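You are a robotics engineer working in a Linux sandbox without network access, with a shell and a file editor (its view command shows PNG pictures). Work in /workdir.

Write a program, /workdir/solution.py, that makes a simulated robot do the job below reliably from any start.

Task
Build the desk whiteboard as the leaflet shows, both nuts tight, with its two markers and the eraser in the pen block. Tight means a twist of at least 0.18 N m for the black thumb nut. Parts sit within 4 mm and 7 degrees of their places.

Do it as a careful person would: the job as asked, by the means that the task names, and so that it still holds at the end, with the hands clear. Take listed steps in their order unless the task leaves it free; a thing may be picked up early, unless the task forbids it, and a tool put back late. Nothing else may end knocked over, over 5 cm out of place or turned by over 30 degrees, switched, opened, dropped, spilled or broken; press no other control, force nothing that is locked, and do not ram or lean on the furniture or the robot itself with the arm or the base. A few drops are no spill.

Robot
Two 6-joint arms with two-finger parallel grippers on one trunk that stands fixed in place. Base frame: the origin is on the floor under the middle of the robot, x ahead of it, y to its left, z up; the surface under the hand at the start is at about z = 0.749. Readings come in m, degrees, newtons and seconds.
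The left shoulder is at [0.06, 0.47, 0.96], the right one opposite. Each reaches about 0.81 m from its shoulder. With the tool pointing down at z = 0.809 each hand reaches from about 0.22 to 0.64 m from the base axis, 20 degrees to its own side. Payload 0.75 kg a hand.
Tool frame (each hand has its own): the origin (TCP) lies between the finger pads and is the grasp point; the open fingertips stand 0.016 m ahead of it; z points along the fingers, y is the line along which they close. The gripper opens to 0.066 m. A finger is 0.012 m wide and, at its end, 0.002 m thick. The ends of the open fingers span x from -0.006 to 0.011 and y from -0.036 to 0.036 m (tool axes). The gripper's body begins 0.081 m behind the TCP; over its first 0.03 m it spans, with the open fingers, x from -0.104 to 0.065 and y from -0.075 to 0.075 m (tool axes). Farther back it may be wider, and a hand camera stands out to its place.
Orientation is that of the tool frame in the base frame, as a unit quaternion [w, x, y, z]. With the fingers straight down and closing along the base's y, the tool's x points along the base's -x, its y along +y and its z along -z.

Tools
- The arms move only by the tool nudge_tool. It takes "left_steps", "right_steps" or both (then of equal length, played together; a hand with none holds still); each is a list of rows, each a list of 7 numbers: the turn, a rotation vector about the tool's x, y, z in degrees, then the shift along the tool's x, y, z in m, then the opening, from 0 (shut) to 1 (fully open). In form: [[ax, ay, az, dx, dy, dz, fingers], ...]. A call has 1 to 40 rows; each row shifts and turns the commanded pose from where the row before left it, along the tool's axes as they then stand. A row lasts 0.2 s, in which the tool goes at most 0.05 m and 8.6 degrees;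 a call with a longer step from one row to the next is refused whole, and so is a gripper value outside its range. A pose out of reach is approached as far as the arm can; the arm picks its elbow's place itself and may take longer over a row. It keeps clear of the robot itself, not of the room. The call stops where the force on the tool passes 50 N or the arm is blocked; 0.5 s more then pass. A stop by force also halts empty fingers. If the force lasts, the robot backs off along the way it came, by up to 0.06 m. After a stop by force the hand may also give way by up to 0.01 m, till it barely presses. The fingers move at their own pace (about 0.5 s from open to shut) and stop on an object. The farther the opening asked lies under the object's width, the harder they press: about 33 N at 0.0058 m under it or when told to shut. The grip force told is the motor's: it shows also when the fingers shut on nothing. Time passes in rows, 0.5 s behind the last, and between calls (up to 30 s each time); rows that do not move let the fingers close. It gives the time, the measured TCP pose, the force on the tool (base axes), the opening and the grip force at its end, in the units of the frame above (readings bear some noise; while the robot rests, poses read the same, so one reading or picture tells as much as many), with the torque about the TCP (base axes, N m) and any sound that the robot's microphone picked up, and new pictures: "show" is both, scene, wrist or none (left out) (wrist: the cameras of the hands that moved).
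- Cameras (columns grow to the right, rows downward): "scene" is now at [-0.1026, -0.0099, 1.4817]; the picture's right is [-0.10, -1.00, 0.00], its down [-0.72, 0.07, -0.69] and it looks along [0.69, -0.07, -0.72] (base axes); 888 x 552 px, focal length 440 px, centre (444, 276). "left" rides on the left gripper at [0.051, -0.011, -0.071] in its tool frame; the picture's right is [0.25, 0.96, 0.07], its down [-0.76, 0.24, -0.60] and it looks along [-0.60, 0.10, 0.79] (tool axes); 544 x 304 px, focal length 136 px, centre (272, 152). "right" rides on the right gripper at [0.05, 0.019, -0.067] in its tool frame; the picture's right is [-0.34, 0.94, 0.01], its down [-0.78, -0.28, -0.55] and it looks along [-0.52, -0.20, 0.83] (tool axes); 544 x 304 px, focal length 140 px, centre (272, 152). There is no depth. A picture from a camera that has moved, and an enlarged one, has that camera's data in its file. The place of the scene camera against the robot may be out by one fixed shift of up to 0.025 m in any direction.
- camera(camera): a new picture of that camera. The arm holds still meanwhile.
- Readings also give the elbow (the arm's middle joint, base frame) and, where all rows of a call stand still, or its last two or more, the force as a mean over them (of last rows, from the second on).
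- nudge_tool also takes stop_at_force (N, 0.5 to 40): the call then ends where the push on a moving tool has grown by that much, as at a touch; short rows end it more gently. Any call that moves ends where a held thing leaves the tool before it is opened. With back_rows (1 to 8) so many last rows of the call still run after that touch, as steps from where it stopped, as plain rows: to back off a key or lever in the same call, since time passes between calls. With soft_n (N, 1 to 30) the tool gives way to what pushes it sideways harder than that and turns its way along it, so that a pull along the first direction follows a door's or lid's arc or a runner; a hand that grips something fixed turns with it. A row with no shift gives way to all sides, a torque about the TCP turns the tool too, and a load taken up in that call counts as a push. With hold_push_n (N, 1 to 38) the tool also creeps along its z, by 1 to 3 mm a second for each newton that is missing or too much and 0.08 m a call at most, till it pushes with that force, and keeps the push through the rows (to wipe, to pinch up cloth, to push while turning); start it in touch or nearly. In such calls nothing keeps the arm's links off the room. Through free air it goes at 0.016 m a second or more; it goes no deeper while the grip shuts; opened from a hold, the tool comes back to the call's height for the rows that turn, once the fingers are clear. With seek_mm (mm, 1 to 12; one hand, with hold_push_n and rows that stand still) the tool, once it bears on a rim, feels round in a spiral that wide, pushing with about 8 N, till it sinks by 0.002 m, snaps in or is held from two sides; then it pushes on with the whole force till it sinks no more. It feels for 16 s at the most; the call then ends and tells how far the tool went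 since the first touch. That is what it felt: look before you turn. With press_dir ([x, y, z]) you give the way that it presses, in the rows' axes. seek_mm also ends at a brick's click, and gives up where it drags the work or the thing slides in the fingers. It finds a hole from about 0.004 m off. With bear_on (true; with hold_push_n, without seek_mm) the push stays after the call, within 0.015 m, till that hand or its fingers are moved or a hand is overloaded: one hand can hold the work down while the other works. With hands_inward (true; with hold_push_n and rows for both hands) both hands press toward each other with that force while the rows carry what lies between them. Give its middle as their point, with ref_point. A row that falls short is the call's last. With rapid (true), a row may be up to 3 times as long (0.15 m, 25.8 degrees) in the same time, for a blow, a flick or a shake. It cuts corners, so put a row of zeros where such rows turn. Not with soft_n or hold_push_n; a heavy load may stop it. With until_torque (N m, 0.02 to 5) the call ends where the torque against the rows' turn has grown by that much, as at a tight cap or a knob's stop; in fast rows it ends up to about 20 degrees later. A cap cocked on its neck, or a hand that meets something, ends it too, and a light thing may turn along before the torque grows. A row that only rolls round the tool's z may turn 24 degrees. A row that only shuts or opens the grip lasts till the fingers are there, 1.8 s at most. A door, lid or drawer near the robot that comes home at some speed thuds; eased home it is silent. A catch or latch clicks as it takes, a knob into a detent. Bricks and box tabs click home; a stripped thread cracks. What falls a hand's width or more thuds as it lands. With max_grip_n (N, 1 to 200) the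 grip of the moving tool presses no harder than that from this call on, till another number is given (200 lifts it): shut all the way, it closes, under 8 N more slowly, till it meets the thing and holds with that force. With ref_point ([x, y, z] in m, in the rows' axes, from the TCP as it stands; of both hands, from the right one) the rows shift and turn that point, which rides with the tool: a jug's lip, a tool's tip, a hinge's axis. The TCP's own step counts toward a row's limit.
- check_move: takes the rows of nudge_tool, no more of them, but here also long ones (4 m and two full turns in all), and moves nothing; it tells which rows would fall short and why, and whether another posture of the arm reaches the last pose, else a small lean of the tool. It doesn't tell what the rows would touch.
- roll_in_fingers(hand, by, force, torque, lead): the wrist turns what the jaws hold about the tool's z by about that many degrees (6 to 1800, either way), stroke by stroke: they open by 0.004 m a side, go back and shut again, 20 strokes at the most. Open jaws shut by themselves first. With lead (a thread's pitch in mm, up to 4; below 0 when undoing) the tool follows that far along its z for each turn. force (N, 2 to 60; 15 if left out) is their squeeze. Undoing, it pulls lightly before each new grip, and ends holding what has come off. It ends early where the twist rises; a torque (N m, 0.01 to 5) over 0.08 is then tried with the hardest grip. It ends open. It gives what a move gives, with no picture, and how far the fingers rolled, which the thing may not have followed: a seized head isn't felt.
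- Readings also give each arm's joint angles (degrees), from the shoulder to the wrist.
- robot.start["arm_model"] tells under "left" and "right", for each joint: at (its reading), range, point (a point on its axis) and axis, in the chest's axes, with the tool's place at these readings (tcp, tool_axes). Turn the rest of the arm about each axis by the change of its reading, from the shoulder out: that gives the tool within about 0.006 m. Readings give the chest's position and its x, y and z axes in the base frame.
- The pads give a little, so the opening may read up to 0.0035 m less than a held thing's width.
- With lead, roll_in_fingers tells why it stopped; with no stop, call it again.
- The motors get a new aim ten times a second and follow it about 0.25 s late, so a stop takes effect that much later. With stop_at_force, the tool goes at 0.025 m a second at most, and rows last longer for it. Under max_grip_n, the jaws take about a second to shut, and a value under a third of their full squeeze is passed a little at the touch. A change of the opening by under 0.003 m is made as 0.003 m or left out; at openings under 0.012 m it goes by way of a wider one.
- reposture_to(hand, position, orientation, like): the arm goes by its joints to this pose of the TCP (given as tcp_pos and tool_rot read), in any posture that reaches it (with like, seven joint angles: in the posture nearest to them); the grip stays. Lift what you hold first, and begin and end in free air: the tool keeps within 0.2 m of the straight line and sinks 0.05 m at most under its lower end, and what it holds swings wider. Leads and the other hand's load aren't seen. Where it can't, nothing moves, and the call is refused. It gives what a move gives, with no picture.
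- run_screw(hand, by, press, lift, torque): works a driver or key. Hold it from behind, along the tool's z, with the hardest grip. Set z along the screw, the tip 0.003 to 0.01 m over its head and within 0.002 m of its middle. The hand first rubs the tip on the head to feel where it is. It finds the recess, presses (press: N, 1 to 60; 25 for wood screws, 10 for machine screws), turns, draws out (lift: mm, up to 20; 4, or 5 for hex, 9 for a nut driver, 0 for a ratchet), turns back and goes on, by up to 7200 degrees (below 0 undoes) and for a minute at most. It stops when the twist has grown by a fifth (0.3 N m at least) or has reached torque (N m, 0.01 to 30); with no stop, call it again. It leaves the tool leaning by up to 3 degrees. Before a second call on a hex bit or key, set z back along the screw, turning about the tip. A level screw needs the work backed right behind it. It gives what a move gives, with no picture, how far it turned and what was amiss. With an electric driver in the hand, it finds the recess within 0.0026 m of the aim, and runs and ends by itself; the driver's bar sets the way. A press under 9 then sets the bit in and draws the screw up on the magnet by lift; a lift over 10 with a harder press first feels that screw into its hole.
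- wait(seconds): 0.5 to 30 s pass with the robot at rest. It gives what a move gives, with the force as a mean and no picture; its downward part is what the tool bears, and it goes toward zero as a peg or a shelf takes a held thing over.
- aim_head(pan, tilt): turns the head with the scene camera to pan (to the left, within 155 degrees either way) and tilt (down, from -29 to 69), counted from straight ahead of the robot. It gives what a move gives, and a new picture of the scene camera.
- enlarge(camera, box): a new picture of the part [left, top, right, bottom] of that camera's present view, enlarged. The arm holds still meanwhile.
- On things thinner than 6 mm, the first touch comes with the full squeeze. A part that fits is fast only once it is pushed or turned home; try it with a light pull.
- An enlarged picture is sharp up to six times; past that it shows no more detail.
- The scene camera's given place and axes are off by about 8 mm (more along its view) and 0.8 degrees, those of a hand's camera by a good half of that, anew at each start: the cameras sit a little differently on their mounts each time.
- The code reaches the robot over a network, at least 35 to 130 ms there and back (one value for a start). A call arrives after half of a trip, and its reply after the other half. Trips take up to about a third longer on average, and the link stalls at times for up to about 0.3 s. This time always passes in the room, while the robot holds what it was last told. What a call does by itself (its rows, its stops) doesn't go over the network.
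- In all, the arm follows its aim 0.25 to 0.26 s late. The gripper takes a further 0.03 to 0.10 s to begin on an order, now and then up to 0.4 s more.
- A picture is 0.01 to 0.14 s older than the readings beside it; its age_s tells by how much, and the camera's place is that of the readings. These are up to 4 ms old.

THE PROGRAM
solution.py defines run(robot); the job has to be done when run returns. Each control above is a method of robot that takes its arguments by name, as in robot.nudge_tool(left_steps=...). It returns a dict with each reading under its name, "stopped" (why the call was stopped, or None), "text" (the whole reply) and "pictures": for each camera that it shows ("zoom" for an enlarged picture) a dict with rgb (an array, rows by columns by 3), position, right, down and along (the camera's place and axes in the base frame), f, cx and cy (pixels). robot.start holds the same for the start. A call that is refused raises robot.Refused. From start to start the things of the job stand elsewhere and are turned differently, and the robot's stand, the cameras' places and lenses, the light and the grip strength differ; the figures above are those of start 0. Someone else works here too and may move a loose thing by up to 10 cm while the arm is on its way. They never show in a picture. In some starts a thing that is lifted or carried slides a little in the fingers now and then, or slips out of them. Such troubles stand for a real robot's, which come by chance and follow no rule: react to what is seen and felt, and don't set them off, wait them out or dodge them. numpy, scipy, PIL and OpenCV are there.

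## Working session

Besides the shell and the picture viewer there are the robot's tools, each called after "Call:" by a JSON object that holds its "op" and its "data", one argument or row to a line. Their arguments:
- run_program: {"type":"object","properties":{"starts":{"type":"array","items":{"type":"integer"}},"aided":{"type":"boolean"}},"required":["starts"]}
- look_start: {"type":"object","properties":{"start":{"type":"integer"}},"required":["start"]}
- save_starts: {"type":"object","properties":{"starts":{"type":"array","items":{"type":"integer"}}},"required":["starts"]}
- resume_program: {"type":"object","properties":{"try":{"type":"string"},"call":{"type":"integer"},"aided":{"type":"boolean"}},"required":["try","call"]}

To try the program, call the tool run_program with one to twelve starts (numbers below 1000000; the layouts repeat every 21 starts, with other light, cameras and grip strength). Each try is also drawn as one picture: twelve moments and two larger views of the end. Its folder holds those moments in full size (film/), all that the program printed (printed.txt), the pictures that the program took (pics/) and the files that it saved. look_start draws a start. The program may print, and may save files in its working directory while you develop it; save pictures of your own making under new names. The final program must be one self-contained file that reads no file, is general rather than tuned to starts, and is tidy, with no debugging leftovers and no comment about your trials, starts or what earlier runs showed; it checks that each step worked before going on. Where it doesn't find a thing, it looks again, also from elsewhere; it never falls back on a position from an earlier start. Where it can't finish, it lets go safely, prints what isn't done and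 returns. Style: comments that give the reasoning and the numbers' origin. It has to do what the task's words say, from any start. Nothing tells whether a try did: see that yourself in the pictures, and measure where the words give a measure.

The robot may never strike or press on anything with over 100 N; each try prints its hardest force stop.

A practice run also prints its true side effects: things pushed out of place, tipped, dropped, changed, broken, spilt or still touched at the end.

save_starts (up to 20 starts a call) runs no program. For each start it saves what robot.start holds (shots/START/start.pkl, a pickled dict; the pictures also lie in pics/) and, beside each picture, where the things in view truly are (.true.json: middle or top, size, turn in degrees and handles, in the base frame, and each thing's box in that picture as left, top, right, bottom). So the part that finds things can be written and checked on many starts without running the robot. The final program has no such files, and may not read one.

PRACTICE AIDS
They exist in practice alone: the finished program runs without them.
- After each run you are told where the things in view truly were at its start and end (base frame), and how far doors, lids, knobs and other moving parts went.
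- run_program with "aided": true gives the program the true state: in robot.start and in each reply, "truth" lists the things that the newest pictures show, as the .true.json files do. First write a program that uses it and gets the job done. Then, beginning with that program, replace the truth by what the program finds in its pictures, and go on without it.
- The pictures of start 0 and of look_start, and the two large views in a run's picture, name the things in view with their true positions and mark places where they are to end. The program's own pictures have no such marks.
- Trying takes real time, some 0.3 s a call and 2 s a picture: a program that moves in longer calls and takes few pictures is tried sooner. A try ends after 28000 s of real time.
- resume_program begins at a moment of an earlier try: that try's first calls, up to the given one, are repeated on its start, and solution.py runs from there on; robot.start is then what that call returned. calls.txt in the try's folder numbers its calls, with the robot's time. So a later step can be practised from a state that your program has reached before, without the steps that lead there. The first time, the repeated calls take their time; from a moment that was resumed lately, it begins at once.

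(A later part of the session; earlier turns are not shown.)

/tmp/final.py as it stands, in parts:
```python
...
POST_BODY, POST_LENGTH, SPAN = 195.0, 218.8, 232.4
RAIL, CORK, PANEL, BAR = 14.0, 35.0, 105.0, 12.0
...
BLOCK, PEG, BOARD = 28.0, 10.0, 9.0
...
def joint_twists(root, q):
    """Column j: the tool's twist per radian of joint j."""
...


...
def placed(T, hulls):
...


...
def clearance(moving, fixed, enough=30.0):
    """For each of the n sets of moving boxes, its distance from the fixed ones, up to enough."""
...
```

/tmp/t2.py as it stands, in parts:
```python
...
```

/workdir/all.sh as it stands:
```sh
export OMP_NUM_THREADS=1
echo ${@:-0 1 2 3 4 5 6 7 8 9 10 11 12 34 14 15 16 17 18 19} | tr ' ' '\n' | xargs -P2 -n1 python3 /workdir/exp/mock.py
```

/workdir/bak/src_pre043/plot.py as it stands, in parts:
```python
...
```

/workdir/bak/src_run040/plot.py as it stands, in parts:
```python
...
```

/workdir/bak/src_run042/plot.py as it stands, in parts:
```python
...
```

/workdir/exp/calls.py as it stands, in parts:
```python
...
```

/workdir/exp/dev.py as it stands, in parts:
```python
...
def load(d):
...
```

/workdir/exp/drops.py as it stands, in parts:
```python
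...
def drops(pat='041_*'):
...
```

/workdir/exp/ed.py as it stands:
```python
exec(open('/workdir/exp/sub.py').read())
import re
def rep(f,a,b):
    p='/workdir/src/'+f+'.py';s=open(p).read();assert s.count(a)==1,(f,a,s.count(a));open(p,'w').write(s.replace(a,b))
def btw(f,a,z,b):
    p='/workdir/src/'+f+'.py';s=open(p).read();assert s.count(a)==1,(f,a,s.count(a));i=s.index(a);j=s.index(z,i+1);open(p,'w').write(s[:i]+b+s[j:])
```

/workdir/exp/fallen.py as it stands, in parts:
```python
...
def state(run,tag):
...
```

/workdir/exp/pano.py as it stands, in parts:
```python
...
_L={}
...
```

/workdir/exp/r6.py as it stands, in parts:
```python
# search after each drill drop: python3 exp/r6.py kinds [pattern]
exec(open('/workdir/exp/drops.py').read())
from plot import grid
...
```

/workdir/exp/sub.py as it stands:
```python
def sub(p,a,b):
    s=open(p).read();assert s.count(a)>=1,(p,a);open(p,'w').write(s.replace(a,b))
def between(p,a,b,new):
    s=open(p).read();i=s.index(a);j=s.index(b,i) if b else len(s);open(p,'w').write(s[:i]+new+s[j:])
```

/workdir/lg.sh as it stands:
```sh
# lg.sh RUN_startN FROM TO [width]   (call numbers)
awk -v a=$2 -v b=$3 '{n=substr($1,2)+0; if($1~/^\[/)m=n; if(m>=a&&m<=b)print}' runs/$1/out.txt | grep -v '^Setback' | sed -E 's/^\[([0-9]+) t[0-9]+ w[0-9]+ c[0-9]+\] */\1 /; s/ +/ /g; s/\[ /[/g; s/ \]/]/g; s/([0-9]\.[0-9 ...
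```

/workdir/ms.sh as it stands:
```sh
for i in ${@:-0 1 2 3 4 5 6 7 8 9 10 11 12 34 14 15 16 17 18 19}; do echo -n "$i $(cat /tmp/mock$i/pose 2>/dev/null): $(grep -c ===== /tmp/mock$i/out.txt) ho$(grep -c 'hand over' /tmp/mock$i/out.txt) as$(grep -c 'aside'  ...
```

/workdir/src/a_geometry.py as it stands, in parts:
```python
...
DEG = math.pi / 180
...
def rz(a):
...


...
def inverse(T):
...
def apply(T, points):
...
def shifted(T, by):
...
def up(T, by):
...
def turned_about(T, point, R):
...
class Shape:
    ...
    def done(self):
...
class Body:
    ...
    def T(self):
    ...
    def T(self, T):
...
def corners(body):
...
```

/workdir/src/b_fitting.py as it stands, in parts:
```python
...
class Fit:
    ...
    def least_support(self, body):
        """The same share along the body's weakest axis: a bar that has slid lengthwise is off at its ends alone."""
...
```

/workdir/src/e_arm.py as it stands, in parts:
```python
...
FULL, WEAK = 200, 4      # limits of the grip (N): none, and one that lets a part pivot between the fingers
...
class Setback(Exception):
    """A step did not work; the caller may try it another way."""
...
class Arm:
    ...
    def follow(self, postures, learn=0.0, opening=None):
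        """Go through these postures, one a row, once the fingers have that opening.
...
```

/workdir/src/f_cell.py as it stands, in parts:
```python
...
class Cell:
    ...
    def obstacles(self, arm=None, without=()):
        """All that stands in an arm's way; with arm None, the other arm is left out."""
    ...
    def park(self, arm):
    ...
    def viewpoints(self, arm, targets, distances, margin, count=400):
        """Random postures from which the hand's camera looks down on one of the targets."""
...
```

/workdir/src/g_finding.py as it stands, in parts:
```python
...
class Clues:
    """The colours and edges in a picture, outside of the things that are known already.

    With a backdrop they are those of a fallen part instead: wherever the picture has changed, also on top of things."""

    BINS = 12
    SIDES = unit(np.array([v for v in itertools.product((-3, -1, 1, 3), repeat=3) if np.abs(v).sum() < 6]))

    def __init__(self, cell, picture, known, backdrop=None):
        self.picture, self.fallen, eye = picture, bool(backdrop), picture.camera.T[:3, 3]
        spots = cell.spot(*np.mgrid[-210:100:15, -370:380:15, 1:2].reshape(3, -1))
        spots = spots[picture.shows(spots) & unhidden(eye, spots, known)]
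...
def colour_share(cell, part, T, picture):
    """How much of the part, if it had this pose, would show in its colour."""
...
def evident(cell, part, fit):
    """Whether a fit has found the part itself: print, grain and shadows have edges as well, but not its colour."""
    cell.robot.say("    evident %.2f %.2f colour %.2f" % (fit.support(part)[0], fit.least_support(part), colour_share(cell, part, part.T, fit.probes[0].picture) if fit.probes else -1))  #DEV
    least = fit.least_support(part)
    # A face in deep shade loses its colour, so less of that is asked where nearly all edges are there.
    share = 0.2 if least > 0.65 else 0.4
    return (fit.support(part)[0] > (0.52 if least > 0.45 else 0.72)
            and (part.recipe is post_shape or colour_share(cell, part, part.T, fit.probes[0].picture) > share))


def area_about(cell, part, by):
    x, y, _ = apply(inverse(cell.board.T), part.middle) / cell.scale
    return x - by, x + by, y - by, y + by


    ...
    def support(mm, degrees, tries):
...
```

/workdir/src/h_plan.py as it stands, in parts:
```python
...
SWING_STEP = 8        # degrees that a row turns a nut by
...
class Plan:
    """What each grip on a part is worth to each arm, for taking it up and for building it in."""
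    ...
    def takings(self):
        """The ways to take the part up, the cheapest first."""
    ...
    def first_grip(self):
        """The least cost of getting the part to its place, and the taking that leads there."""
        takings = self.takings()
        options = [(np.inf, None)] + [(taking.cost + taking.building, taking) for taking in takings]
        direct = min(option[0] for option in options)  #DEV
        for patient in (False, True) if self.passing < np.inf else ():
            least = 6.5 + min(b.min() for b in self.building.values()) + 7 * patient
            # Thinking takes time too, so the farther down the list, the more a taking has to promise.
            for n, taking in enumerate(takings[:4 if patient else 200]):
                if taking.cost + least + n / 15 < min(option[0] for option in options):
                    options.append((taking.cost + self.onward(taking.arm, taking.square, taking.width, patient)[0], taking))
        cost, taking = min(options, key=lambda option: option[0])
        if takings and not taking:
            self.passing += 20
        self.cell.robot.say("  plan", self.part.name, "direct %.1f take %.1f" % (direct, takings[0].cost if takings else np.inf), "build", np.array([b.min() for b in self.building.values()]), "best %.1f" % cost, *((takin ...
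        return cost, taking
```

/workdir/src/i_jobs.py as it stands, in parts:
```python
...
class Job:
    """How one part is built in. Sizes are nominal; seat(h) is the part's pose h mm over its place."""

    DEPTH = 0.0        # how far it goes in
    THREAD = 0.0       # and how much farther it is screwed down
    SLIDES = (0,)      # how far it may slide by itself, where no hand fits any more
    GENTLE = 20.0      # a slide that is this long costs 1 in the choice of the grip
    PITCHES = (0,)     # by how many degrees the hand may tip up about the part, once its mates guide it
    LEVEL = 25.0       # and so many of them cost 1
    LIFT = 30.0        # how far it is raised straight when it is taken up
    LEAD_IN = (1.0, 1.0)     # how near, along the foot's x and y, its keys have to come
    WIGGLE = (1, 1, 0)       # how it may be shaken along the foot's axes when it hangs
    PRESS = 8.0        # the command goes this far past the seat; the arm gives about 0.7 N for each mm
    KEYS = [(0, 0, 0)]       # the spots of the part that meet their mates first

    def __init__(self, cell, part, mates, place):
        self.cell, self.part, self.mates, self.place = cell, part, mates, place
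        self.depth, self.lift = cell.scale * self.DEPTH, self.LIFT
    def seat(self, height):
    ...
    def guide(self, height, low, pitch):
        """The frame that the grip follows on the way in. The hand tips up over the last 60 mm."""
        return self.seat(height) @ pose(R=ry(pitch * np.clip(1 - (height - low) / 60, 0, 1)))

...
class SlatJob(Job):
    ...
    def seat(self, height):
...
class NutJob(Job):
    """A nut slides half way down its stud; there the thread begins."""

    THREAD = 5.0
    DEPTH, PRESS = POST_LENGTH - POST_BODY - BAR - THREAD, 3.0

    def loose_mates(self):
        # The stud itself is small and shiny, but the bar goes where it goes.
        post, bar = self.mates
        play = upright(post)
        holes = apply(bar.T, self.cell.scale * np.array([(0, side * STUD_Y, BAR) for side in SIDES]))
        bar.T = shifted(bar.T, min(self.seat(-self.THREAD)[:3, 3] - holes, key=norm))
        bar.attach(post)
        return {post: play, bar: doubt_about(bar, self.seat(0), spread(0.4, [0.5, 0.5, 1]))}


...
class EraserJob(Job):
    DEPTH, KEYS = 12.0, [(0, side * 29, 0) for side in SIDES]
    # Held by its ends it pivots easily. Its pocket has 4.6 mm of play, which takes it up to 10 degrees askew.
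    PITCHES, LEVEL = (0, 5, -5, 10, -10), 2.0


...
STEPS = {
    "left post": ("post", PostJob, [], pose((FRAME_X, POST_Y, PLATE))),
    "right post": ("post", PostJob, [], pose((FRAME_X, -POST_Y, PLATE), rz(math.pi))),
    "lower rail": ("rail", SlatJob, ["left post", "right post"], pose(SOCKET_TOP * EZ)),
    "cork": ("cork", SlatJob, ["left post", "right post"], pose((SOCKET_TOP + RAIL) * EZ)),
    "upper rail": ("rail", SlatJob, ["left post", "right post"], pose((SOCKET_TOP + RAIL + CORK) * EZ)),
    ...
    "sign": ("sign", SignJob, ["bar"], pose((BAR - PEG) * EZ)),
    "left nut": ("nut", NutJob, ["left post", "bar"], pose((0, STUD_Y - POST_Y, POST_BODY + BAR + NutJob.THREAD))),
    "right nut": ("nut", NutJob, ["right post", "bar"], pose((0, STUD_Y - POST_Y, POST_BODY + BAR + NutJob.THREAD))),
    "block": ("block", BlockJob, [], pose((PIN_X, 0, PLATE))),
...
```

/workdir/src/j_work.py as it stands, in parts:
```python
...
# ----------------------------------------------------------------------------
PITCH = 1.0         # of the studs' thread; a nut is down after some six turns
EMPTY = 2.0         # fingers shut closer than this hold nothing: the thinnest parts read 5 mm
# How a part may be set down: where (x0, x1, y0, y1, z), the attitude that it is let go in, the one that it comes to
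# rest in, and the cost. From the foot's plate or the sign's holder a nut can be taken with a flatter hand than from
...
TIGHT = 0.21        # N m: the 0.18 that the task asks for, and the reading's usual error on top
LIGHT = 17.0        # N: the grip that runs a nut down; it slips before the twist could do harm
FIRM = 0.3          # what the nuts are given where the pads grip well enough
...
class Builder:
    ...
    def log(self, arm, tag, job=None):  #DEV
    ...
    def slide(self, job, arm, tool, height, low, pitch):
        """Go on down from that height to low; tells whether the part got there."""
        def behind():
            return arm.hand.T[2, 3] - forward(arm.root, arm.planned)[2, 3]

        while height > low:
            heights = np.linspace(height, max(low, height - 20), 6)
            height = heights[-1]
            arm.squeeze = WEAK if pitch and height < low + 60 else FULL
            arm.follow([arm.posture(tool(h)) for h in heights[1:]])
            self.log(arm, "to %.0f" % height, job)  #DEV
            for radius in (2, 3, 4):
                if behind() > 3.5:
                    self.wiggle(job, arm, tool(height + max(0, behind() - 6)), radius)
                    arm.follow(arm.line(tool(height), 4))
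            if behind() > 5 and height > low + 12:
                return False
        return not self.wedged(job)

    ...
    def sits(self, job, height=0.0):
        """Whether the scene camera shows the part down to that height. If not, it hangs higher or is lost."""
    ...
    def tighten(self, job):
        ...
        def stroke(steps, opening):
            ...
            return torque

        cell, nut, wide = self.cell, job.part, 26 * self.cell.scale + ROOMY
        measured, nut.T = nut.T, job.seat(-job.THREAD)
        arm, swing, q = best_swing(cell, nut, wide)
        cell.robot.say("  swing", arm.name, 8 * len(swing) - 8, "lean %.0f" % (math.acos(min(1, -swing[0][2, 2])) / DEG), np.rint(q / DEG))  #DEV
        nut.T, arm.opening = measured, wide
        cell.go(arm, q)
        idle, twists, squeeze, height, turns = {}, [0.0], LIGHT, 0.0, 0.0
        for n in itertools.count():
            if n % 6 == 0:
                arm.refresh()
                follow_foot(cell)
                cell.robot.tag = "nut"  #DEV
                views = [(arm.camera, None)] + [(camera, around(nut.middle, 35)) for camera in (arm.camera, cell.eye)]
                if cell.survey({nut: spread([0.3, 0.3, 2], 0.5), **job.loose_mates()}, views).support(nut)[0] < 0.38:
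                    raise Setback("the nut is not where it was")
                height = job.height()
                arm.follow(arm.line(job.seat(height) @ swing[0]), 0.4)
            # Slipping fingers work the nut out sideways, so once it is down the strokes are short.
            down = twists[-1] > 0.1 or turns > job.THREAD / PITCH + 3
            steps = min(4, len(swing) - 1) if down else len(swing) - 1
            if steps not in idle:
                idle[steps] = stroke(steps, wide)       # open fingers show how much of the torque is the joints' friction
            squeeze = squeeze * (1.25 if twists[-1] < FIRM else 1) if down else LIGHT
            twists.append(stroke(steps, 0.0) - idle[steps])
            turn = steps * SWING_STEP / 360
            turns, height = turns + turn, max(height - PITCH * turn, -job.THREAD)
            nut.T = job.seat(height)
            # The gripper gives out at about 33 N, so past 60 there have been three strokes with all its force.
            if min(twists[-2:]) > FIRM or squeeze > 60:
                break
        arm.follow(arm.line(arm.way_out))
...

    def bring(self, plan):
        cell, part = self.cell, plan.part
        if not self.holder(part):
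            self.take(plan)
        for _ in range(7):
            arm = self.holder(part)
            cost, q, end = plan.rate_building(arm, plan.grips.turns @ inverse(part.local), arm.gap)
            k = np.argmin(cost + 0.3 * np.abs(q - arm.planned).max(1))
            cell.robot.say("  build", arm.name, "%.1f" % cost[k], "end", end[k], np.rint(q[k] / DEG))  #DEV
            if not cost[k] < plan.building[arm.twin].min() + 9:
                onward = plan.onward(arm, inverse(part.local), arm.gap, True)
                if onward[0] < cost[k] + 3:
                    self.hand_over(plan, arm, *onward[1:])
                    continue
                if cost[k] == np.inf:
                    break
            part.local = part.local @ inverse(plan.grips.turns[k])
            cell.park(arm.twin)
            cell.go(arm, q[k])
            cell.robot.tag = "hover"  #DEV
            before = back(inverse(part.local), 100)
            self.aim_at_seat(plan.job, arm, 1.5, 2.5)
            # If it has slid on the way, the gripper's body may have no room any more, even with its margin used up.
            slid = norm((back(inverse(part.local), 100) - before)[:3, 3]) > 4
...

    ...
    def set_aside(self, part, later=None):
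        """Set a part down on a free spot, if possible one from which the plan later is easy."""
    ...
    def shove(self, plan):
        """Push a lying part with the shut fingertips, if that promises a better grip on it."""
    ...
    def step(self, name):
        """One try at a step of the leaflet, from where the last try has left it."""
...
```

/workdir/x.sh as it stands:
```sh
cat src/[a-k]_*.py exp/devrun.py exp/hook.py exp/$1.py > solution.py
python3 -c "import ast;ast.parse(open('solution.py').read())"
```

```bash
cd /workdir && python3 - <<'E'
exec(open('/workdir/exp/ed.py').read())
btw('g_finding',"    least = fit.least_support(part)\n    # A face","\n\ndef area_about",'''    support = fit.support(part)[0]
    # A face in deep shade loses its colour, so less of that is asked where most of the edges are there.
    share = 0.15 if support > 0.72 else 0.5
    return (support > (0.55 if fit.least_support(part) > 0.45 else 0.72)
            and (part.recipe is post_shape or colour_share(cell, part, part.T, fit.probes[0].picture) > share))
''')
rep('i_jobs',"    LEVEL = 25.0       # and so many of them cost 1\n","    LEVEL = 25.0       # so many of them cost 1\n    TIPPING = 60.0     # the last stretch of the way in, over which it tips\n")
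rep('i_jobs','''on the way in. The hand tips up over the last 60 mm."""''','''on the way in."""''')
rep('i_jobs',"(height - low) / 60, 0, 1)","(height - low) / self.TIPPING, 0, 1)")
rep('i_jobs',"PITCHES, LEVEL = (0, 5, -5, 10, -10), 2.0","PITCHES, LEVEL, TIPPING = (0, 5, -5, 10, -10), 2.0, math.inf")
rep('j_work',"WEAK if pitch and height < low + 60 else","WEAK if pitch and height < low + job.TIPPING else")
E
OMP_NUM_THREADS=1 python3 /tmp/t2.py | grep '\.'; sh lg.sh 043_start149 160 200 150 | grep 'slid\|build \|hand over\|SETB\|plan\|aside\|shut\|unload\|=====\|!!' | sed -E 's/ end \[.*//; s/ \[\[.*//; s/ err.*gap/ gap/'; sh lg.sh 043_start164 95 130 150 | grep 'slid\|build \|hand over\|SETB\|plan\|aside\|shut\|unload\|=====\|!!' | sed -E 's/ end \[.*//; s/ \[\[.*//; s/ err.*gap/ gap/'
```

```text
153 l 0  8.8  6.2  4.9  5.5  6.5  8.4    -    -    -    -    -    -    -
153 l 1  8.8    -    -  6.8  4.4  5.2  6.2  9.4    -    -    -    -    -
153 r 1    -    -    -    - 16.9 12.1  8.5 11.4    -    -    -    -    -
149 r 0  8.1  6.0  4.0  4.8  6.9 10.4    -    -    -    -    -    -    -
149 r 1  8.1    -    -  6.2  3.9  5.7  8.9    -    -    -    -    -    -
146 l 0    -    -    - 15.1 11.4 13.2    -    -    -    -    -    -    -
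146 l 1    -    -    - 13.5  9.3  6.2  7.0 10.3    -    -    -    -    -
146 r 0    -    -    - 20.4 13.9    -    -    -    -    -    -    -    -
146 r 1    -    -    - 26.1 12.6  8.1  7.2 10.4    -    -    -    -    -
158 r 0  7.9  5.2  3.9  4.6  5.6  8.2    -    -    -    -    -    -    -
158 r 1  7.9    -    -  6.0  3.6  5.1  6.1  9.3    -    -    -    -    -
164 r 0  8.3  6.2  4.1  4.9  6.5 11.7    -    -    -    -    -    -    -
164 r 1  8.3    -    - 10.3  4.1  6.2 11.0    -    -    -    -    -    -
167 shut on 17.3 gap 16.8
171 slid [-0.2 0.6 -0.2 0.2 -0.0 -0.5] least 0.15
174 slid [31.0 0.4 8.2 0.0 -0.2 -0.4] least 0.76
178 slid [0.1 0.1 0.4 -0.0 -0.0 -0.0] least 0.76
178 build left inf
178 SETBACK the post can't be put in as it is held bring:2823 < build_in:2960 < step:2979 < <lambda>:3110 < persist:3073
189 build left inf
189 SETBACK the post can't be put in as it is held bring:2823 < step:2981 < <lambda>:3110 < persist:3073
192 aside post 8.8 [0. 0. 1. -110.0 38.2 0.]
192 build left inf
192 hand over [-11.6 0. 72.8] z [0.8 0. 0.5] y [0. 1. 0.]
109 aside nut 12.5 [0. 0. 1. -49.7 -21.3 15.5]
109 plan nut direct 12.5 take 5.7 build [6.8 2.1] best 12.5 right [-0. -0. 9.9] z [0.8 0.2 -0.3] y [-0.2 0.9 0.] span 25
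118 shut on 24.5 gap 23.2
122 slid [-0.0 -0.5 0.3 0.1 -0.5 -0.1] least 0.51
122 build right inf
122 SETBACK the nut can't be put in as it is held bring:2823 < set_aside:2862 < clear_the_back:3010 < persist:3073
126 aside nut 8.6 [0.0 0.5 0.8 -98.1 70.6 6.1]
126 build right 5.6
```

```bash
cd /workdir && for f in runs/038_*/out.txt runs/043*/out.txt; do awk -v f=${f:5:12} '/ swing /{if(s)print s; s=f" "$7"/"$9":";n=0;d=0} / turns /&&$NF<30{n++; if($12>0.1&&!d){d=1;s=s" n"n" h"$10} if(d)s=s" "$6"|"$8":"substr($12,1,4)} END{print s}' $f; done | sed 's/_start/:/; s/0\././g; s/ 4|/ /g' | cut -c1-120 | grep -v ':$' | paste - - | cut -c1-230
```

```text
038:114 72/30: n29 h-5.0 9|17:.31 17:.44	038:114 104/15: n20 h-5.0 13|17:.21 21:.49 21:.28 27:.64 27:.53
038:115 80/30: n24 h-5.0 10|17:.25 21:.31 21:.29 27:.41 27:.40	038:115 64/15: n30 h-5.0 8|17:.24 21:.45 21:.37
038:120 88/15: n24 h-4.3 11|17:.12 21:.04 11|17:.00 11|17:.08 11|17:.20 21:.17 27:.32 27:.32	038:120 64/45: n38 h-5.0 8|17:.25 21:.00 8|17:.07 8|17:.10 8|17:.10 8|17:.06 8|17:.05 8|17:.07 8|17:.07 21:.06 27:.07 33
038:121 136/0: n15 h-5.0 17|17:.16 21:.25 27:.17 33:.34 33:.36	038:121 64/45: n32 h-5.0 8|17:.25 21:.00 8|17:.07 8|17:.06 8|17:.08 8|17:.09 8|17:.13 21:.07 8|17:.10 8|17:.09 8|17:.08 
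038:121 64/45: n1 h-5.1 8|17:.14 21:.28 27:.43 27:.29 33:.48 33:.43	
038:129 64/15: n47 h-5.0 27:.22 33:.32 33:.45	038:129 80/30: n32 h-5.0 10|17:.13 21:-.0 10|17:.17 21:.02 10|17:.23 21:.12 27:.28 33:.46 33:.31
038:130 136/0: n18 h-5.0 17|17:.40 17:.28 21:.38 21:.39	038:130 48/30: n49 h-5.2 6|17:.21 21:.44 21:.37
038:131 64/30: n38 h-5.0 8|17:.18 21:.35 21:.31	038:131 72/30: n34 h-5.0 9|17:.15 21:.18 27:.25 33:.50 33:.52
038:133 56/30: n38 h-5.0 7|17:.16 21:.30 21:.32	038:133 56/45: n38 h-5.0 7|17:.13 21:.33 21:.19 27:.24 33:.53 33:.52
038:140 56/45: n35 h-5.0 7|17:.25 21:.40 21:.36	038:140 72/30: n27 h-4.9 9|17:.28 21:.45 21:.41
043:146 64/30: n38 h-4.9 8|17:.37 17:.26 21:.27 27:.47 27:.50	043:146 48/45: n1 h1.2 6|17:.17 21:.05 6|17:.08 6|17:.18 21:.05 6|17:.13 21:-.0 6|17:.17 21:.07 6|17:.16 21:.09 6|17:.14
043:149 72/30: n35 h-5.0 9|17:.24 21:.18 27:.24 33:.49 33:.51	043:149 72/15: n35 h-5.0 9|17:.23 21:.17 27:.35 27:.36
043:153 120/15: n16 h-5.0 15|17:.23 21:.32 21:.32	043:153 56/45: n15 h-2.2 7|17:.11 21:.13 27:.10 7|17:.09 7|17:-.2 7|17:.09 7|17:.07 7|17:.05 7|17:.07 7|17:.04 7|17:.10 
043:154 64/30: n34 h-5.0 8|17:.42 17:.37	043:154 56/45: n38 h-5.0 7|17:.23 21:.28 27:.63 27:.41
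043:158 72/30: n26 h-5.0 9|17:.19 21:.35 21:.20 27:.30 27:.25 33:.51 33:.52	043:158 80/30: n24 h-5.0 10|17:.19 21:.45 21:.18 27:.28 33:.49 33:.52
043:159 56/15: n4 h1.5 7|17:.12 21:.04 7|17:.13 21:.04 7|17:.06 7|17:.06 7|17:.11 21:.06 7|17:.09 7|17:.13 21:.07 7|17:.	043:159 120/15: n22 h-5.0 15|17:.21 21:.28 27:.43 27:.47
	043:164 64/45: n29 h-4.9 8|17:.30 17:.22 21:.28 27:.40 27:.42
043:164 64/15: n29 h-5.0 8|17:.37 17:.17 21:.23 27:.41 27:.39	043:166 72/90: n28 h-5.0 9|17:.15 21:.24 27:.00
043:166 56/60: n2 h-5.0 7|17:.12 21:.21 27:.18 33:.17 42:.22	
```

```bash
cd /workdir && for r in 038_start120 038_start121 038_start129 043_start146 043_start153 043_start159; do awk -v f=$r '/ swing /{if(s)print s; s=f" "$7"/"$9":";n=0;d=0} / turns /&&$NF<30{n++; if($12>0.1&&!d){d=1;s=s" n"n" h"$10} if(d)s=s" "$6"|"$8":"substr($12,1,4)} END{print s}' runs/$r/out.txt; done | sed 's/_start/:/; s/0\././g; s/ 4|/ /g; s/ [0-9]*|17:/ L/g' | awk 'length>110{print substr($0,1,28)" ... "substr($0,length-130)}'; sh lg.sh 043_start166 1356 1412 200 >/dev/null; awk '{n=substr($1,2)+0; if(n>=1356&&n<=1412)print}' runs/043_start166/out.txt | grep 'turns' | sed -E 's/ +/ /g' | cut -c22-190; python3 exp/calls.py 043_start166 1388 1409 | cut -c1-150
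```

```text
038:120 64/45: n38 h-5.0 L.2 ... 038:120 64/45: n38 h-5.0 L.25 21:.00 L.07 L.10 L.10 L.06 L.05 L.07 L.07 21:.06 27:.07 33:.18 42:.27 52:.19 65:.28
038:121 64/45: n32 h-5.0 L.2 ...  L.08 L.09 L.13 21:.07 L.10 L.09 L.08 L.11 21:.17 27:.22 33:.38 33:.11 42:.11 52:.03 L.10 21:.05 27:.10 33:.04 42:.02 52:.13 65:.27
043:146 48/45: n1 h1.2 L.17  ... L.14 21:.04 L.14 21:.03 L.16 21:.06 L.16 21:.06 L.21 21:.08 L.16 21:.06 L.19 21:.06 L.18 21:.02 L.11 21:.05 L.17 21:.04 L.36 17:.44
043:153 56/45: n15 h-2.2 L.1 ... 27:.10 L.09 L-.2 L.09 L.07 L.05 L.07 L.04 L.10 L.04 L.09 L.07 L.09 L.07 L.08 L.09 L.05 L.06 L.13 21:.30 21:.30 21:.27 27:.44 27:.41
043:159 56/15: n4 h1.5 L.12  ... 1:.06 L.03 L.05 L.11 21:.06 L.09 L.10 L.10 L.12 21:.06 L.12 21:.05 L.09 L.12 21:.08 L.09 L.08 L.11 21:.06 L.12 21:.21 27:.38 27:.33
0] turns 7 sq 17 h -5.2 twist 0.000 err [ 0.14 -0.74 -0.78 0.13 -0. -0.11] F [-20. 10. -2.] M [-0.16 -0.11 0.19] gap 40.2
0] turns 7 sq 17 h -5.2 twist 0.100 err [-1.63 -2.07 -1.53 0.15 0.21 -0.28] F [-21. 10. -1.] M [-0.13 -0.18 0.29] gap 24.6
0] turns 7 sq 17 h -5.0 twist 0.120 err [-1.97 -1.16 -0.85 0.3 0.26 0.07] F [-20. 10. -0.] M [ 0.09 -0.25 0.31] gap 24.6
0] turns 4 sq 17 h -5.0 twist 0.000 err [-0.94 -1.06 -1.07 0.26 -0.11 0.03] F [ 19. -14. 0.] M [ 0.14 0.04 -0.02] gap 40.6
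0] turns 4 sq 21 h -5.0 twist 0.210 err [-1.92 -1.02 -0.45 0.2 0.02 0.01] F [-4. 2. -3.] M [ 0.01 -0.36 0.19] gap 24.2
0] turns 4 sq 27 h -5.0 twist 0.180 err [-2.15 -1.05 0.59 0.13 -0.18 -0.4 ] F [ 8. -7. 1.] M [ 0.07 -0.25 0.16] gap 23.8
0] turns 4 sq 33 h -5.0 twist 0.170 err [-0.86 -1.2 -0.5 0.17 0.31 0.23] F [ 2. -3. -0.] M [-0.12 -0.36 0.15] gap 24.2
0] turns 4 sq 42 h -5.0 twist 0.220 err [-1.67 -0.81 -0.5 0.22 0.11 -0.18] F [-4. 0. -2.] M [ 0.02 -0.33 0.2 ] gap 24.2
1388 nudge l 21 [ 37.7  42.3  54.9  14.8  22.  -14. ] [ 616.1   15.3 1008.5] [ 19. -14.   0.] [0.14, 0.04, -0.02] 40.6 0.0
1389 nudge l 21 [ 47.3  50.8  38.8 -41.9  44.3  54.6] [ 612.5    8.3 1002.7] [-8. 11. -0.] [-0.25, -0.03, -0.2] 40.6 0.1
1390 nudge l 21 [ 37.8  42.1  55.2  14.9  22.1 -14. ] [ 615.2   15.3 1009.1] [-4.  2. -3.] [0.01, -0.36, 0.19] 24.2 18.0
1391 nudge l 21 [ 47.5  50.8  38.9 -42.2  44.6  55.1] [ 611.1    8.  1001.9] [-15.  19.  -2.] [-0.19, -0.01, -0.17] 41.0 0.0
1392 nudge l 21 [ 37.7  42.   55.3  16.   22.  -15.3] [ 615.    15.4 1010.2] [ 8. -7.  1.] [0.07, -0.25, 0.16] 23.8 24.7
1393 nudge l 21 [ 47.4  50.9  38.8 -41.9  44.6  54.4] [ 611.5    8.4 1001.4] [-15.  18.  -1.] [-0.21, -0.05, -0.18] 41.0 0.0
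1394 nudge l 21 [ 37.8  42.5  54.5  14.5  22.6 -13.3] [ 616.1   15.1 1009.1] [ 2. -3. -0.] [-0.12, -0.36, 0.15] 24.2 31.8
1395 nudge l 21 [ 47.5  51.3  37.9 -41.9  45.2  54.6] [ 611.7    7.4 1001.8] [-11.  13.  -1.] [-0.18, 0.01, -0.11] 40.2 0.0
1396 nudge l 21 [ 37.7  42.2  55.   15.5  22.3 -14.6] [ 615.4   15.6 1009.1] [-4.  0. -2.] [0.02, -0.33, 0.2] 24.2 31.6
1397 nudge l 21 [ 47.5  51.   38.6 -42.1  44.7  55. ] [ 611.3    7.8 1001.6] [-14.  17.  -1.] [-0.21, -0.07, -0.19] 40.2 0.2
1398 repos l 0 [ 47.5  51.1  38.4 -42.3  44.8  55.3] [ 611.7    7.8 1001.6] [ 5. -6.  3.] [0.09, 0.25, 0.18] 40.2 0.1
1408 nudge l 4 [ 47.5  48.6  43.3 -43.6  41.8  56.6] [ 607.     8.2 1001.9] [ 19. -23.  -0.] [0.1, 0.23, 0.19] 40.2 0.1
1409 nudge l 20 [38.1 41.1 56.5  8.9 20.7 -8. ] [ 615.9   19.5 1013. ] [ 6. -3.  2.] [0.13, 0.3, -0.03] 0.0 24.1
```

```bash
cd /workdir && cat > exp/tq.py <<'E'
# all nut strokes of logged runs -> /tmp/strokes.pkl
exec(open('/workdir/exp/dev.py').read())
import pickle,glob,re
out=[]
for d in sorted(glob.glob('/workdir/runs/03[5-8]_*')+glob.glob('/workdir/runs/04[3-9]_*')):
    try: L={l['n']:l for l in pickle.load(open(d+'/log.pkl','rb'))[1]}
    except Exception: continue
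    for line in open(d+'/out.txt'):
        m=re.match(r'\[(\d+) .* swing (\w+) (\d+) lean (\d+)',line)
        if m: cur=dict(run=d[-12:],arm=m[2],lean=int(m[4]),S=[]);out.append(cur)
        m=re.match(r'\[(\d+) .* turns (\d+) sq (\d+) h (\S+) twist (\S+)',line)
        if m:
            r=L[int(m[1])]['r'];h=cur['arm'];s=1 if h=='left' else -1
            q=np.array(r[h+'_joint angles'])[[0,1,3,4,5,6]]*np.array([-s,1,1,-s,1,-s])*DEG
            cur['S'].append(dict(n=int(m[1]),steps=int(m[2]),sq=int(m[3]),h=float(m[4]),tw=float(m[5]),q=q,w=np.r_[np.array(r[h+'_ft_force'])/1000,r[h+'_ft_torque']],gap=r[h+'_finger_gap']*1e3,grip=r[h+'_grip_force']))
pickle.dump(out,open('/tmp/strokes.pkl','wb'))
E
OMP_NUM_THREADS=1 python3 exp/tq.py; cat > /tmp/t3.py <<'E'
exec(open('/workdir/exp/dev.py').read())
import pickle
np.set_printoptions(precision=2,suppress=True,linewidth=200)
D=pickle.load(open('/tmp/strokes.pkl','rb'));print(len(D))
for c in D:
    if not(c['run'][-3:] in('166','120') and c['lean']>=45 and len(c['S'])>5): continue
    print(c['run'],c['lean']);idle={}
    for k,s in enumerate(c['S']):
        J=joint_twists(np.eye(4),s['q']);tau=J.T@s['w']
        if s['gap']>30: idle[s['steps']]=tau;print('  idle',s['steps'],tau,'axis z',J[5]);continue
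        if k>len(c['S'])-9: print('  ',s['steps'],s['sq'],'%.2f'%s['tw'],tau-idle[s['steps']])
E
OMP_NUM_THREADS=1 python3 /tmp/t3.py
```

```text
74
038_start120 45
  idle 8 [-2.05  1.59  4.72  0.39  4.06  0.08] axis z [ 1.    0.    0.    0.01 -0.48 -0.75]
  idle 4 [ 0.2   0.03 -4.4   0.2  -3.19  0.06] axis z [ 1.    0.    0.   -0.12  0.04 -0.73]
   8 17 0.07 [-0.16 -1.59 -1.24 -0.29 -0.54 -0.06]
   8 17 0.07 [ 0.05 -2.2  -1.4  -0.29 -0.42 -0.05]
   4 21 0.06 [ 0.07 -0.11  0.05 -0.07 -0.01 -0.1 ]
   4 27 0.07 [-0.62  0.19  0.5  -0.2   0.2  -0.1 ]
   4 33 0.18 [-0.7  -0.31 -0.22 -0.2  -0.02 -0.14]
   4 42 0.27 [-0.26  0.44  0.43 -0.17  0.05 -0.22]
   4 52 0.19 [-0.4   0.56  1.09 -0.17  0.39 -0.17]
   4 65 0.28 [-0.38  0.52  3.39 -0.13  2.39 -0.16]
043_start166 90
  idle 9 [-3.21 -2.74  0.42  0.43 -2.78 -0.02] axis z [ 1.    0.    0.   -0.29  0.92  0.05]
   9 17 0.03 [ 0.57  0.29  0.16 -0.01  0.27 -0.03]
   9 17 0.04 [ 0.65  0.09  0.12 -0.03  0.17 -0.03]
   9 17 0.01 [ 1.37  1.2  -0.08 -0.18  1.27 -0.01]
   9 17 0.01 [ 0.14  0.7   0.54  0.17  0.04 -0.05]
   9 17 0.15 [-0.06  0.95  0.58  0.12  0.21 -0.04]
  idle 4 [-0.32  4.64  0.22 -0.04  1.04 -0.08] axis z [ 1.    0.    0.   -0.49 -0.16  0.03]
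   4 21 0.24 [-0.88  1.51  0.93 -0.05  0.46 -0.06]
   4 27 0.00 [-0.69  0.88  0.37  0.07  0.32 -0.02]
043_start166 60
  idle 7 [-3.41 -0.14  2.59 -0.08  3.26 -0.05] axis z [ 1.    0.    0.    0.01 -0.75 -0.46]
   7 17 0.10 [-0.08 -0.52 -0.26 -0.02 -0.06  0.02]
   7 17 0.12 [ 0.19 -0.91 -0.5   0.17 -0.22  0.14]
  idle 4 [ 0.86  1.29 -3.04  0.07 -2.21  0.07] axis z [ 1.    0.    0.   -0.13 -0.25 -0.48]
   4 21 0.21 [-1.72  0.07  4.59  0.09  2.83  0.06]
   4 27 0.18 [-1.22 -1.36  1.23 -0.    0.97  0.05]
   4 33 0.17 [-1.21 -1.19  2.4  -0.03  1.58 -0.  ]
   4 42 0.22 [-2.08 -0.46  3.99  0.02  2.58  0.05]
```

```bash
cd /workdir && python3 - <<'E'
exec(open('/workdir/exp/ed.py').read())
rep('j_work',"""        idle, twists, squeeze, height, turns = {}, [0.0], LIGHT, 0.0, 0.0
""","""        # Slipping fingers roll off the nut by 2 mm a step. So over the last stretch the strokes are short,
        # the more so if the hand lies flat or the fingers have come off before.
        short, stretch = (4, 0.3) if swing[0][2, 2] < -0.6 and not job.turns else (2, 1.0)
        idle, twists, squeeze, height, limit = {}, [0.0], LIGHT, 0.0, max(job.turns, DOWN) + 3
""")
btw('j_work',"            # Slipping fingers work the nut out sideways","            if steps not in idle:","""            down = twists[-1] > 0.1 or job.turns > DOWN
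            steps = min(short, len(swing) - 1) if down or height < stretch - job.THREAD else len(swing) - 1
""")
btw('j_work',"            squeeze = squeeze * (1.25","\n    def bring(","""            squeeze = min(squeeze * (1.25 if twists[-1] < FIRM else 1), FULL) if down else LIGHT
            twists.append(stroke(steps, 0.0) - idle[steps])
            turn = steps * SWING_STEP / 360
            job.turns, height = job.turns + turn, max(height - PITCH * turn, -job.THREAD)
            nut.T = job.seat(height)
            # The gripper gives out at about 33 N, so past 60 there have been three strokes with all its force.
            tight = min(twists[-2:]) > FIRM or squeeze > 60 and sorted(twists[-4:])[-2] > TIGHT
            # A flat hand reads too little twist. But a nut that stays down through a whole turn of the hardest grip
            # has made that grip slip.
            job.hard_turns += turn * (squeeze > 33 and height < 1 - job.THREAD)
            if tight or job.hard_turns > 1:
                break
            if job.turns > limit:
                raise Setback("the nut does not come tight")
        arm.follow(arm.line(arm.way_out))
        cell.park(arm)
        if not self.sits(job, -job.THREAD):
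            raise Setback("the nut is not down")
        print(f"The nut is down; its last strokes read up to {max(twists[-4:]):.2f} N m.")
""")
rep('j_work',"PITCH = 1.0         # of the studs' thread; a nut is down after some six turns\n","PITCH = 1.0         # of the studs' thread\nDOWN = 8.0          # turns after which a nut has to be down: five of thread, and three for finding its start and for slip\n")
rep('i_jobs',"""    DEPTH, PRESS = POST_LENGTH - POST_BODY - BAR - THREAD, 3.0
""","""    DEPTH, PRESS = POST_LENGTH - POST_BODY - BAR - THREAD, 3.0
    turns = hard_turns = 0.0       # that the fingers have made on it; and of these, with all their force once it was down
""")
E
sed -n '/def tighten/,/def bring/p' src/j_work.py | grep -v '#DEV' | sed -n 17,70p; cat exp/sub.py | head -40
```

```text
        measured, nut.T = nut.T, job.seat(-job.THREAD)
        arm, swing, q = best_swing(cell, nut, wide)
        nut.T, arm.opening = measured, wide
        cell.go(arm, q)
        # Slipping fingers roll off the nut by 2 mm a step. So over the last stretch the strokes are short,
        # the more so if the hand lies flat or the fingers have come off before.
        short, stretch = (4, 0.3) if swing[0][2, 2] < -0.6 and not job.turns else (2, 1.0)
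        idle, twists, squeeze, height, limit = {}, [0.0], LIGHT, 0.0, max(job.turns, DOWN) + 3
            if n % 6 == 0:
                arm.refresh()
                follow_foot(cell)
                views = [(arm.camera, None)] + [(camera, around(nut.middle, 35)) for camera in (arm.camera, cell.eye)]
                if cell.survey({nut: spread([0.3, 0.3, 2], 0.5), **job.loose_mates()}, views).support(nut)[0] < 0.38:
                    raise Setback("the nut is not where it was")
                height = job.height()
                arm.follow(arm.line(job.seat(height) @ swing[0]), 0.4)
            down = twists[-1] > 0.1 or job.turns > DOWN
            steps = min(short, len(swing) - 1) if down or height < stretch - job.THREAD else len(swing) - 1
            if steps not in idle:
                idle[steps] = stroke(steps, wide)       # open fingers show how much of the torque is the joints' friction
            squeeze = min(squeeze * (1.25 if twists[-1] < FIRM else 1), FULL) if down else LIGHT
            twists.append(stroke(steps, 0.0) - idle[steps])
            turn = steps * SWING_STEP / 360
            job.turns, height = job.turns + turn, max(height - PITCH * turn, -job.THREAD)
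            nut.T = job.seat(height)
            # The gripper gives out at about 33 N, so past 60 there have been three strokes with all its force.
            tight = min(twists[-2:]) > FIRM or squeeze > 60 and sorted(twists[-4:])[-2] > TIGHT
            # A flat hand reads too little twist. But a nut that stays down through a whole turn of the hardest grip
            # has made that grip slip.
            job.hard_turns += turn * (squeeze > 33 and height < 1 - job.THREAD)
            if tight or job.hard_turns > 1:
                break
            if job.turns > limit:
                raise Setback("the nut does not come tight")
        arm.follow(arm.line(arm.way_out))
        cell.park(arm)
        if not self.sits(job, -job.THREAD):
            raise Setback("the nut is not down")
        print(f"The nut is down; its last strokes read up to {max(twists[-4:]):.2f} N m.")

    def bring(self, plan):
def sub(p,a,b):
    s=open(p).read();assert s.count(a)>=1,(p,a);open(p,'w').write(s.replace(a,b))
def between(p,a,b,new):
    s=open(p).read();i=s.index(a);j=s.index(b,i) if b else len(s);open(p,'w').write(s[:i]+new+s[j:])
```

```bash
cd /workdir; sh x.sh full; sh all.sh 0 6 >/dev/null 2>&1; sh ms.sh 0 6; echo; grep -h "turns" /tmp/mock6/out.txt | tail -8 | cut -c1-70; for f in runs/03[1-8]_*/out.txt runs/043*/out.txt; do awk -v f=${f:5:12} '/=====/{st=$6$7} /gone |SETBACK the .* (not where it was seen|no longer where)/{if(!n++)print f,st,substr($0,index($0,"]")+1,50)}' $f; done | sed -E 's/ +/ /g' | paste - -; sed -n 1,200p exp/mock.py | grep -n "class\|def " 
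```

```text
0 : 14 ho5 as0 sw 72/30 136/0 c51] | 6 : 14 ho7 as0 sw 120/15 48/45 c57] | 
[335 t694 w50 c47]     turns 15 sq 17 h 0.0 twist 0.000 err [-0.07 -0.
[337 t704 w50 c47]     turns 15 sq 17 h 0.0 twist 0.400 err [-0.05 -0.
[339 t711 w50 c47]     turns 4 sq 17 h -0.3 twist 0.000 err [-0.1  -0.
[341 t715 w50 c47]     turns 4 sq 17 h -0.3 twist 0.400 err [-0.08 -0.
[374 t795 w51 c48]     turns 6 sq 17 h 0.0 twist 0.000 err [-0.01 -0. 
[376 t803 w51 c48]     turns 6 sq 17 h 0.0 twist 0.400 err [-0.01  0. 
[378 t811 w51 c48]     turns 4 sq 17 h -0.1 twist 0.000 err [-0.01 -0.
[380 t817 w52 c48]     turns 4 sq 17 h -0.1 twist 0.400 err [-0.01  0.
031_start101 cork gone block 0.24 222 0.23	033_start93/ rightpost gone nut 0.32 36 0.31
033_start98/ rightpost SETBACK the post is not where it was seen inspect	034_start102 leftpost gone nut 0.19 37 0.22
035_start106 upperrail SETBACK the rail is not where it was seen inspect	035_start118 SETBACK the nut is not where it was seen inspect:
037_start119 upperrail SETBACK the rail is not where it was seen inspect	038_start115 rightnut gone block 0.14 169 0.14
038_start120 rightnut gone block 0.15 239 0.09	038_start125 panel gone nut 0.09 32 0.14
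043_start149 sign SETBACK the sign is not where it was seen inspect	043_start153 block gone eraser 0.11 81 0.08
043_start161 lowerrail SETBACK the rail is not where it was seen inspect	
20:class Mock:
21:    class Refused(Exception): pass
22:    def __init__(s):
24:    def rep(s,**k):
30:    def to(s,h,q): s.q[h]=q;g=burden(q);m=q+SAG*g;B=STICK+RUB*abs(g);s.r[h]=np.clip(s.r[h],m-B,m+B)
31:    def nudge_tool(s,**k):
38:    def reposture_to(s,hand,position,orientation,like): s.to(hand,s.A[hand].from_readings(like));s.t+=1.5;return s.rep()
39:    def aim_head(s,**k): return s.rep(pictures=S['pictures'])
40:    def wait(s,seconds): s.t+=seconds;return s.rep()
41:    def camera(s,camera): return dict(text='',pictures={camera:S['pictures'][camera]})
42:    def enlarge(s,camera,box):
45:def _search(self,reach): self.offsets=np.zeros((len(self.uv),5));self.trust=np.full((len(self.uv),5),.75)
```

```bash
cd /workdir && cat > exp/moved.py <<'E'
# a loose part is moved by 40..100 mm just before its step: can it still be had?
exec(open('/workdir/exp/drops.py').read())
rng=np.random.default_rng(int(sys.argv[1]));names=list(STEPS)
runs=[os.path.basename(d) for d in sorted(glob.glob('/workdir/runs/043_*')+glob.glob('/workdir/runs/038_*'))]
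t0=time.time();k=0
while time.time()-t0<float(sys.argv[2]):
    run=runs[rng.integers(len(runs))];st=['sign','left nut','right nut','block','eraser'][rng.integers(5)]
    try: b=state(run,names[names.index(st)-1])
    except Exception as e: continue
    c=b.cell;kind,Kind,mates,place=STEPS[st]
    for p in c.parts: p.__dict__.setdefault('backdrop',None)
    P=[p for p in c.parts if p.name==kind and p.parent is c.board];part=P[rng.integers(len(P))];T0=part.T
    for _ in range(50):
        a=rng.uniform(0,7);d=rng.uniform(40,100)*np.array([math.cos(a),math.sin(a),0])
        part.T=shifted(turned_about(T0,part.middle,rz(rng.uniform(-.4,.4))) if 0 else T0,d)
        C=apply(inverse(c.board.T),corners(part));h=c.board.shape.hulls[0];inb=(np.abs(C[:,:2]-h[:2])<h[3:5]).all(1)
        if inb.any()!=inb.all() or corners(part)[:,0].min()<205: continue
        part.T=up(part.T,(0 if inb.all() else -BOARD*c.scale)-C[:,2].min())
        if clearance(placed(up(part.T,3),part.shape.hulls),c.obstacles(without=[part]),9)[0]>2: break
    else: continue
    where=np.rint(apply(inverse(c.foot.T),part.middle));T1=part.T
    plan=Plan(c,Kind(c,part,[b.done[m].part for m in mates] or [c.foot],place))
    look=sum(len(c.viewpoints(a,part.middle,(110,210),32,1200)) for a in c.arms)
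    tk=plan.takings();fg=plan.first_grip()[0];res='ok'
    if fg>60:
        class Go(Exception): pass
        def boom(*a): raise Go
        b.bring=boom;c.park=boom;res='FAIL'
        for nm,f in (('aside',lambda:b.set_aside(part,plan)),('shove',lambda:b.shove(plan))):
            try: f()
            except Go: res=nm;break
    print(k,run,st.replace(' ','_'),where,'look',look,'take %.1f'%(tk[0].cost if tk else np.inf),'fg %.1f'%fg,res,flush=True)
    if res in('FAIL','shove') or look<2: pickle.dump((run,st,c.parts.index(part),T1),open('/tmp/moved_%s_%d.pkl'%(sys.argv[1],k),'wb'))
    k+=1
E
OMP_NUM_THREADS=1 timeout 100 python3 exp/moved.py 0 40; cp -r src bak/src_run044; (OMP_NUM_THREADS=1 nohup nice python3 exp/moved.py 1 2400 > /tmp/moved1.txt 2>&1 &) ; python3 -c "
for s in (187,182,181,174,168,169,171,172,173,176,177,183,184,186): print(s,s%21,end='; ')"
```

```text
0 038_start140 left_nut [-95. -50.   7.] look 249 take 1.6 fg inf aside
1 038_start114 right_nut [-263. -104.   -2.] look 133 take 1.4 fg 3.2 ok
2 038_start133 sign [-236. -114.    8.] look 536 take 0.8 fg 12.2 ok
3 043_start164 left_nut [-179.  104.    7.] look 597 take 1.7 fg 9.5 ok
4 038_start129 left_nut [-163. -165.   13.] look 598 take 6.5 fg inf aside
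187 19; 182 14; 181 13; 174 6; 168 0; 169 1; 171 3; 172 4; 173 5; 176 8; 177 9; 183 15; 184 16; 186 18; 
```

```bash
cd /workdir; pgrep -af moved.py; wc -l /tmp/moved1.txt; ls -d runs/044* 2>/dev/null; sh x.sh full; grep -c hard_turns solution.py; tail -2 solution.py
```

```text
137 /tmp/moved1.txt
3
_NONE=None;Part.backdrop=None;Cell.backdrop=None
def main(R): real_run(R)
```

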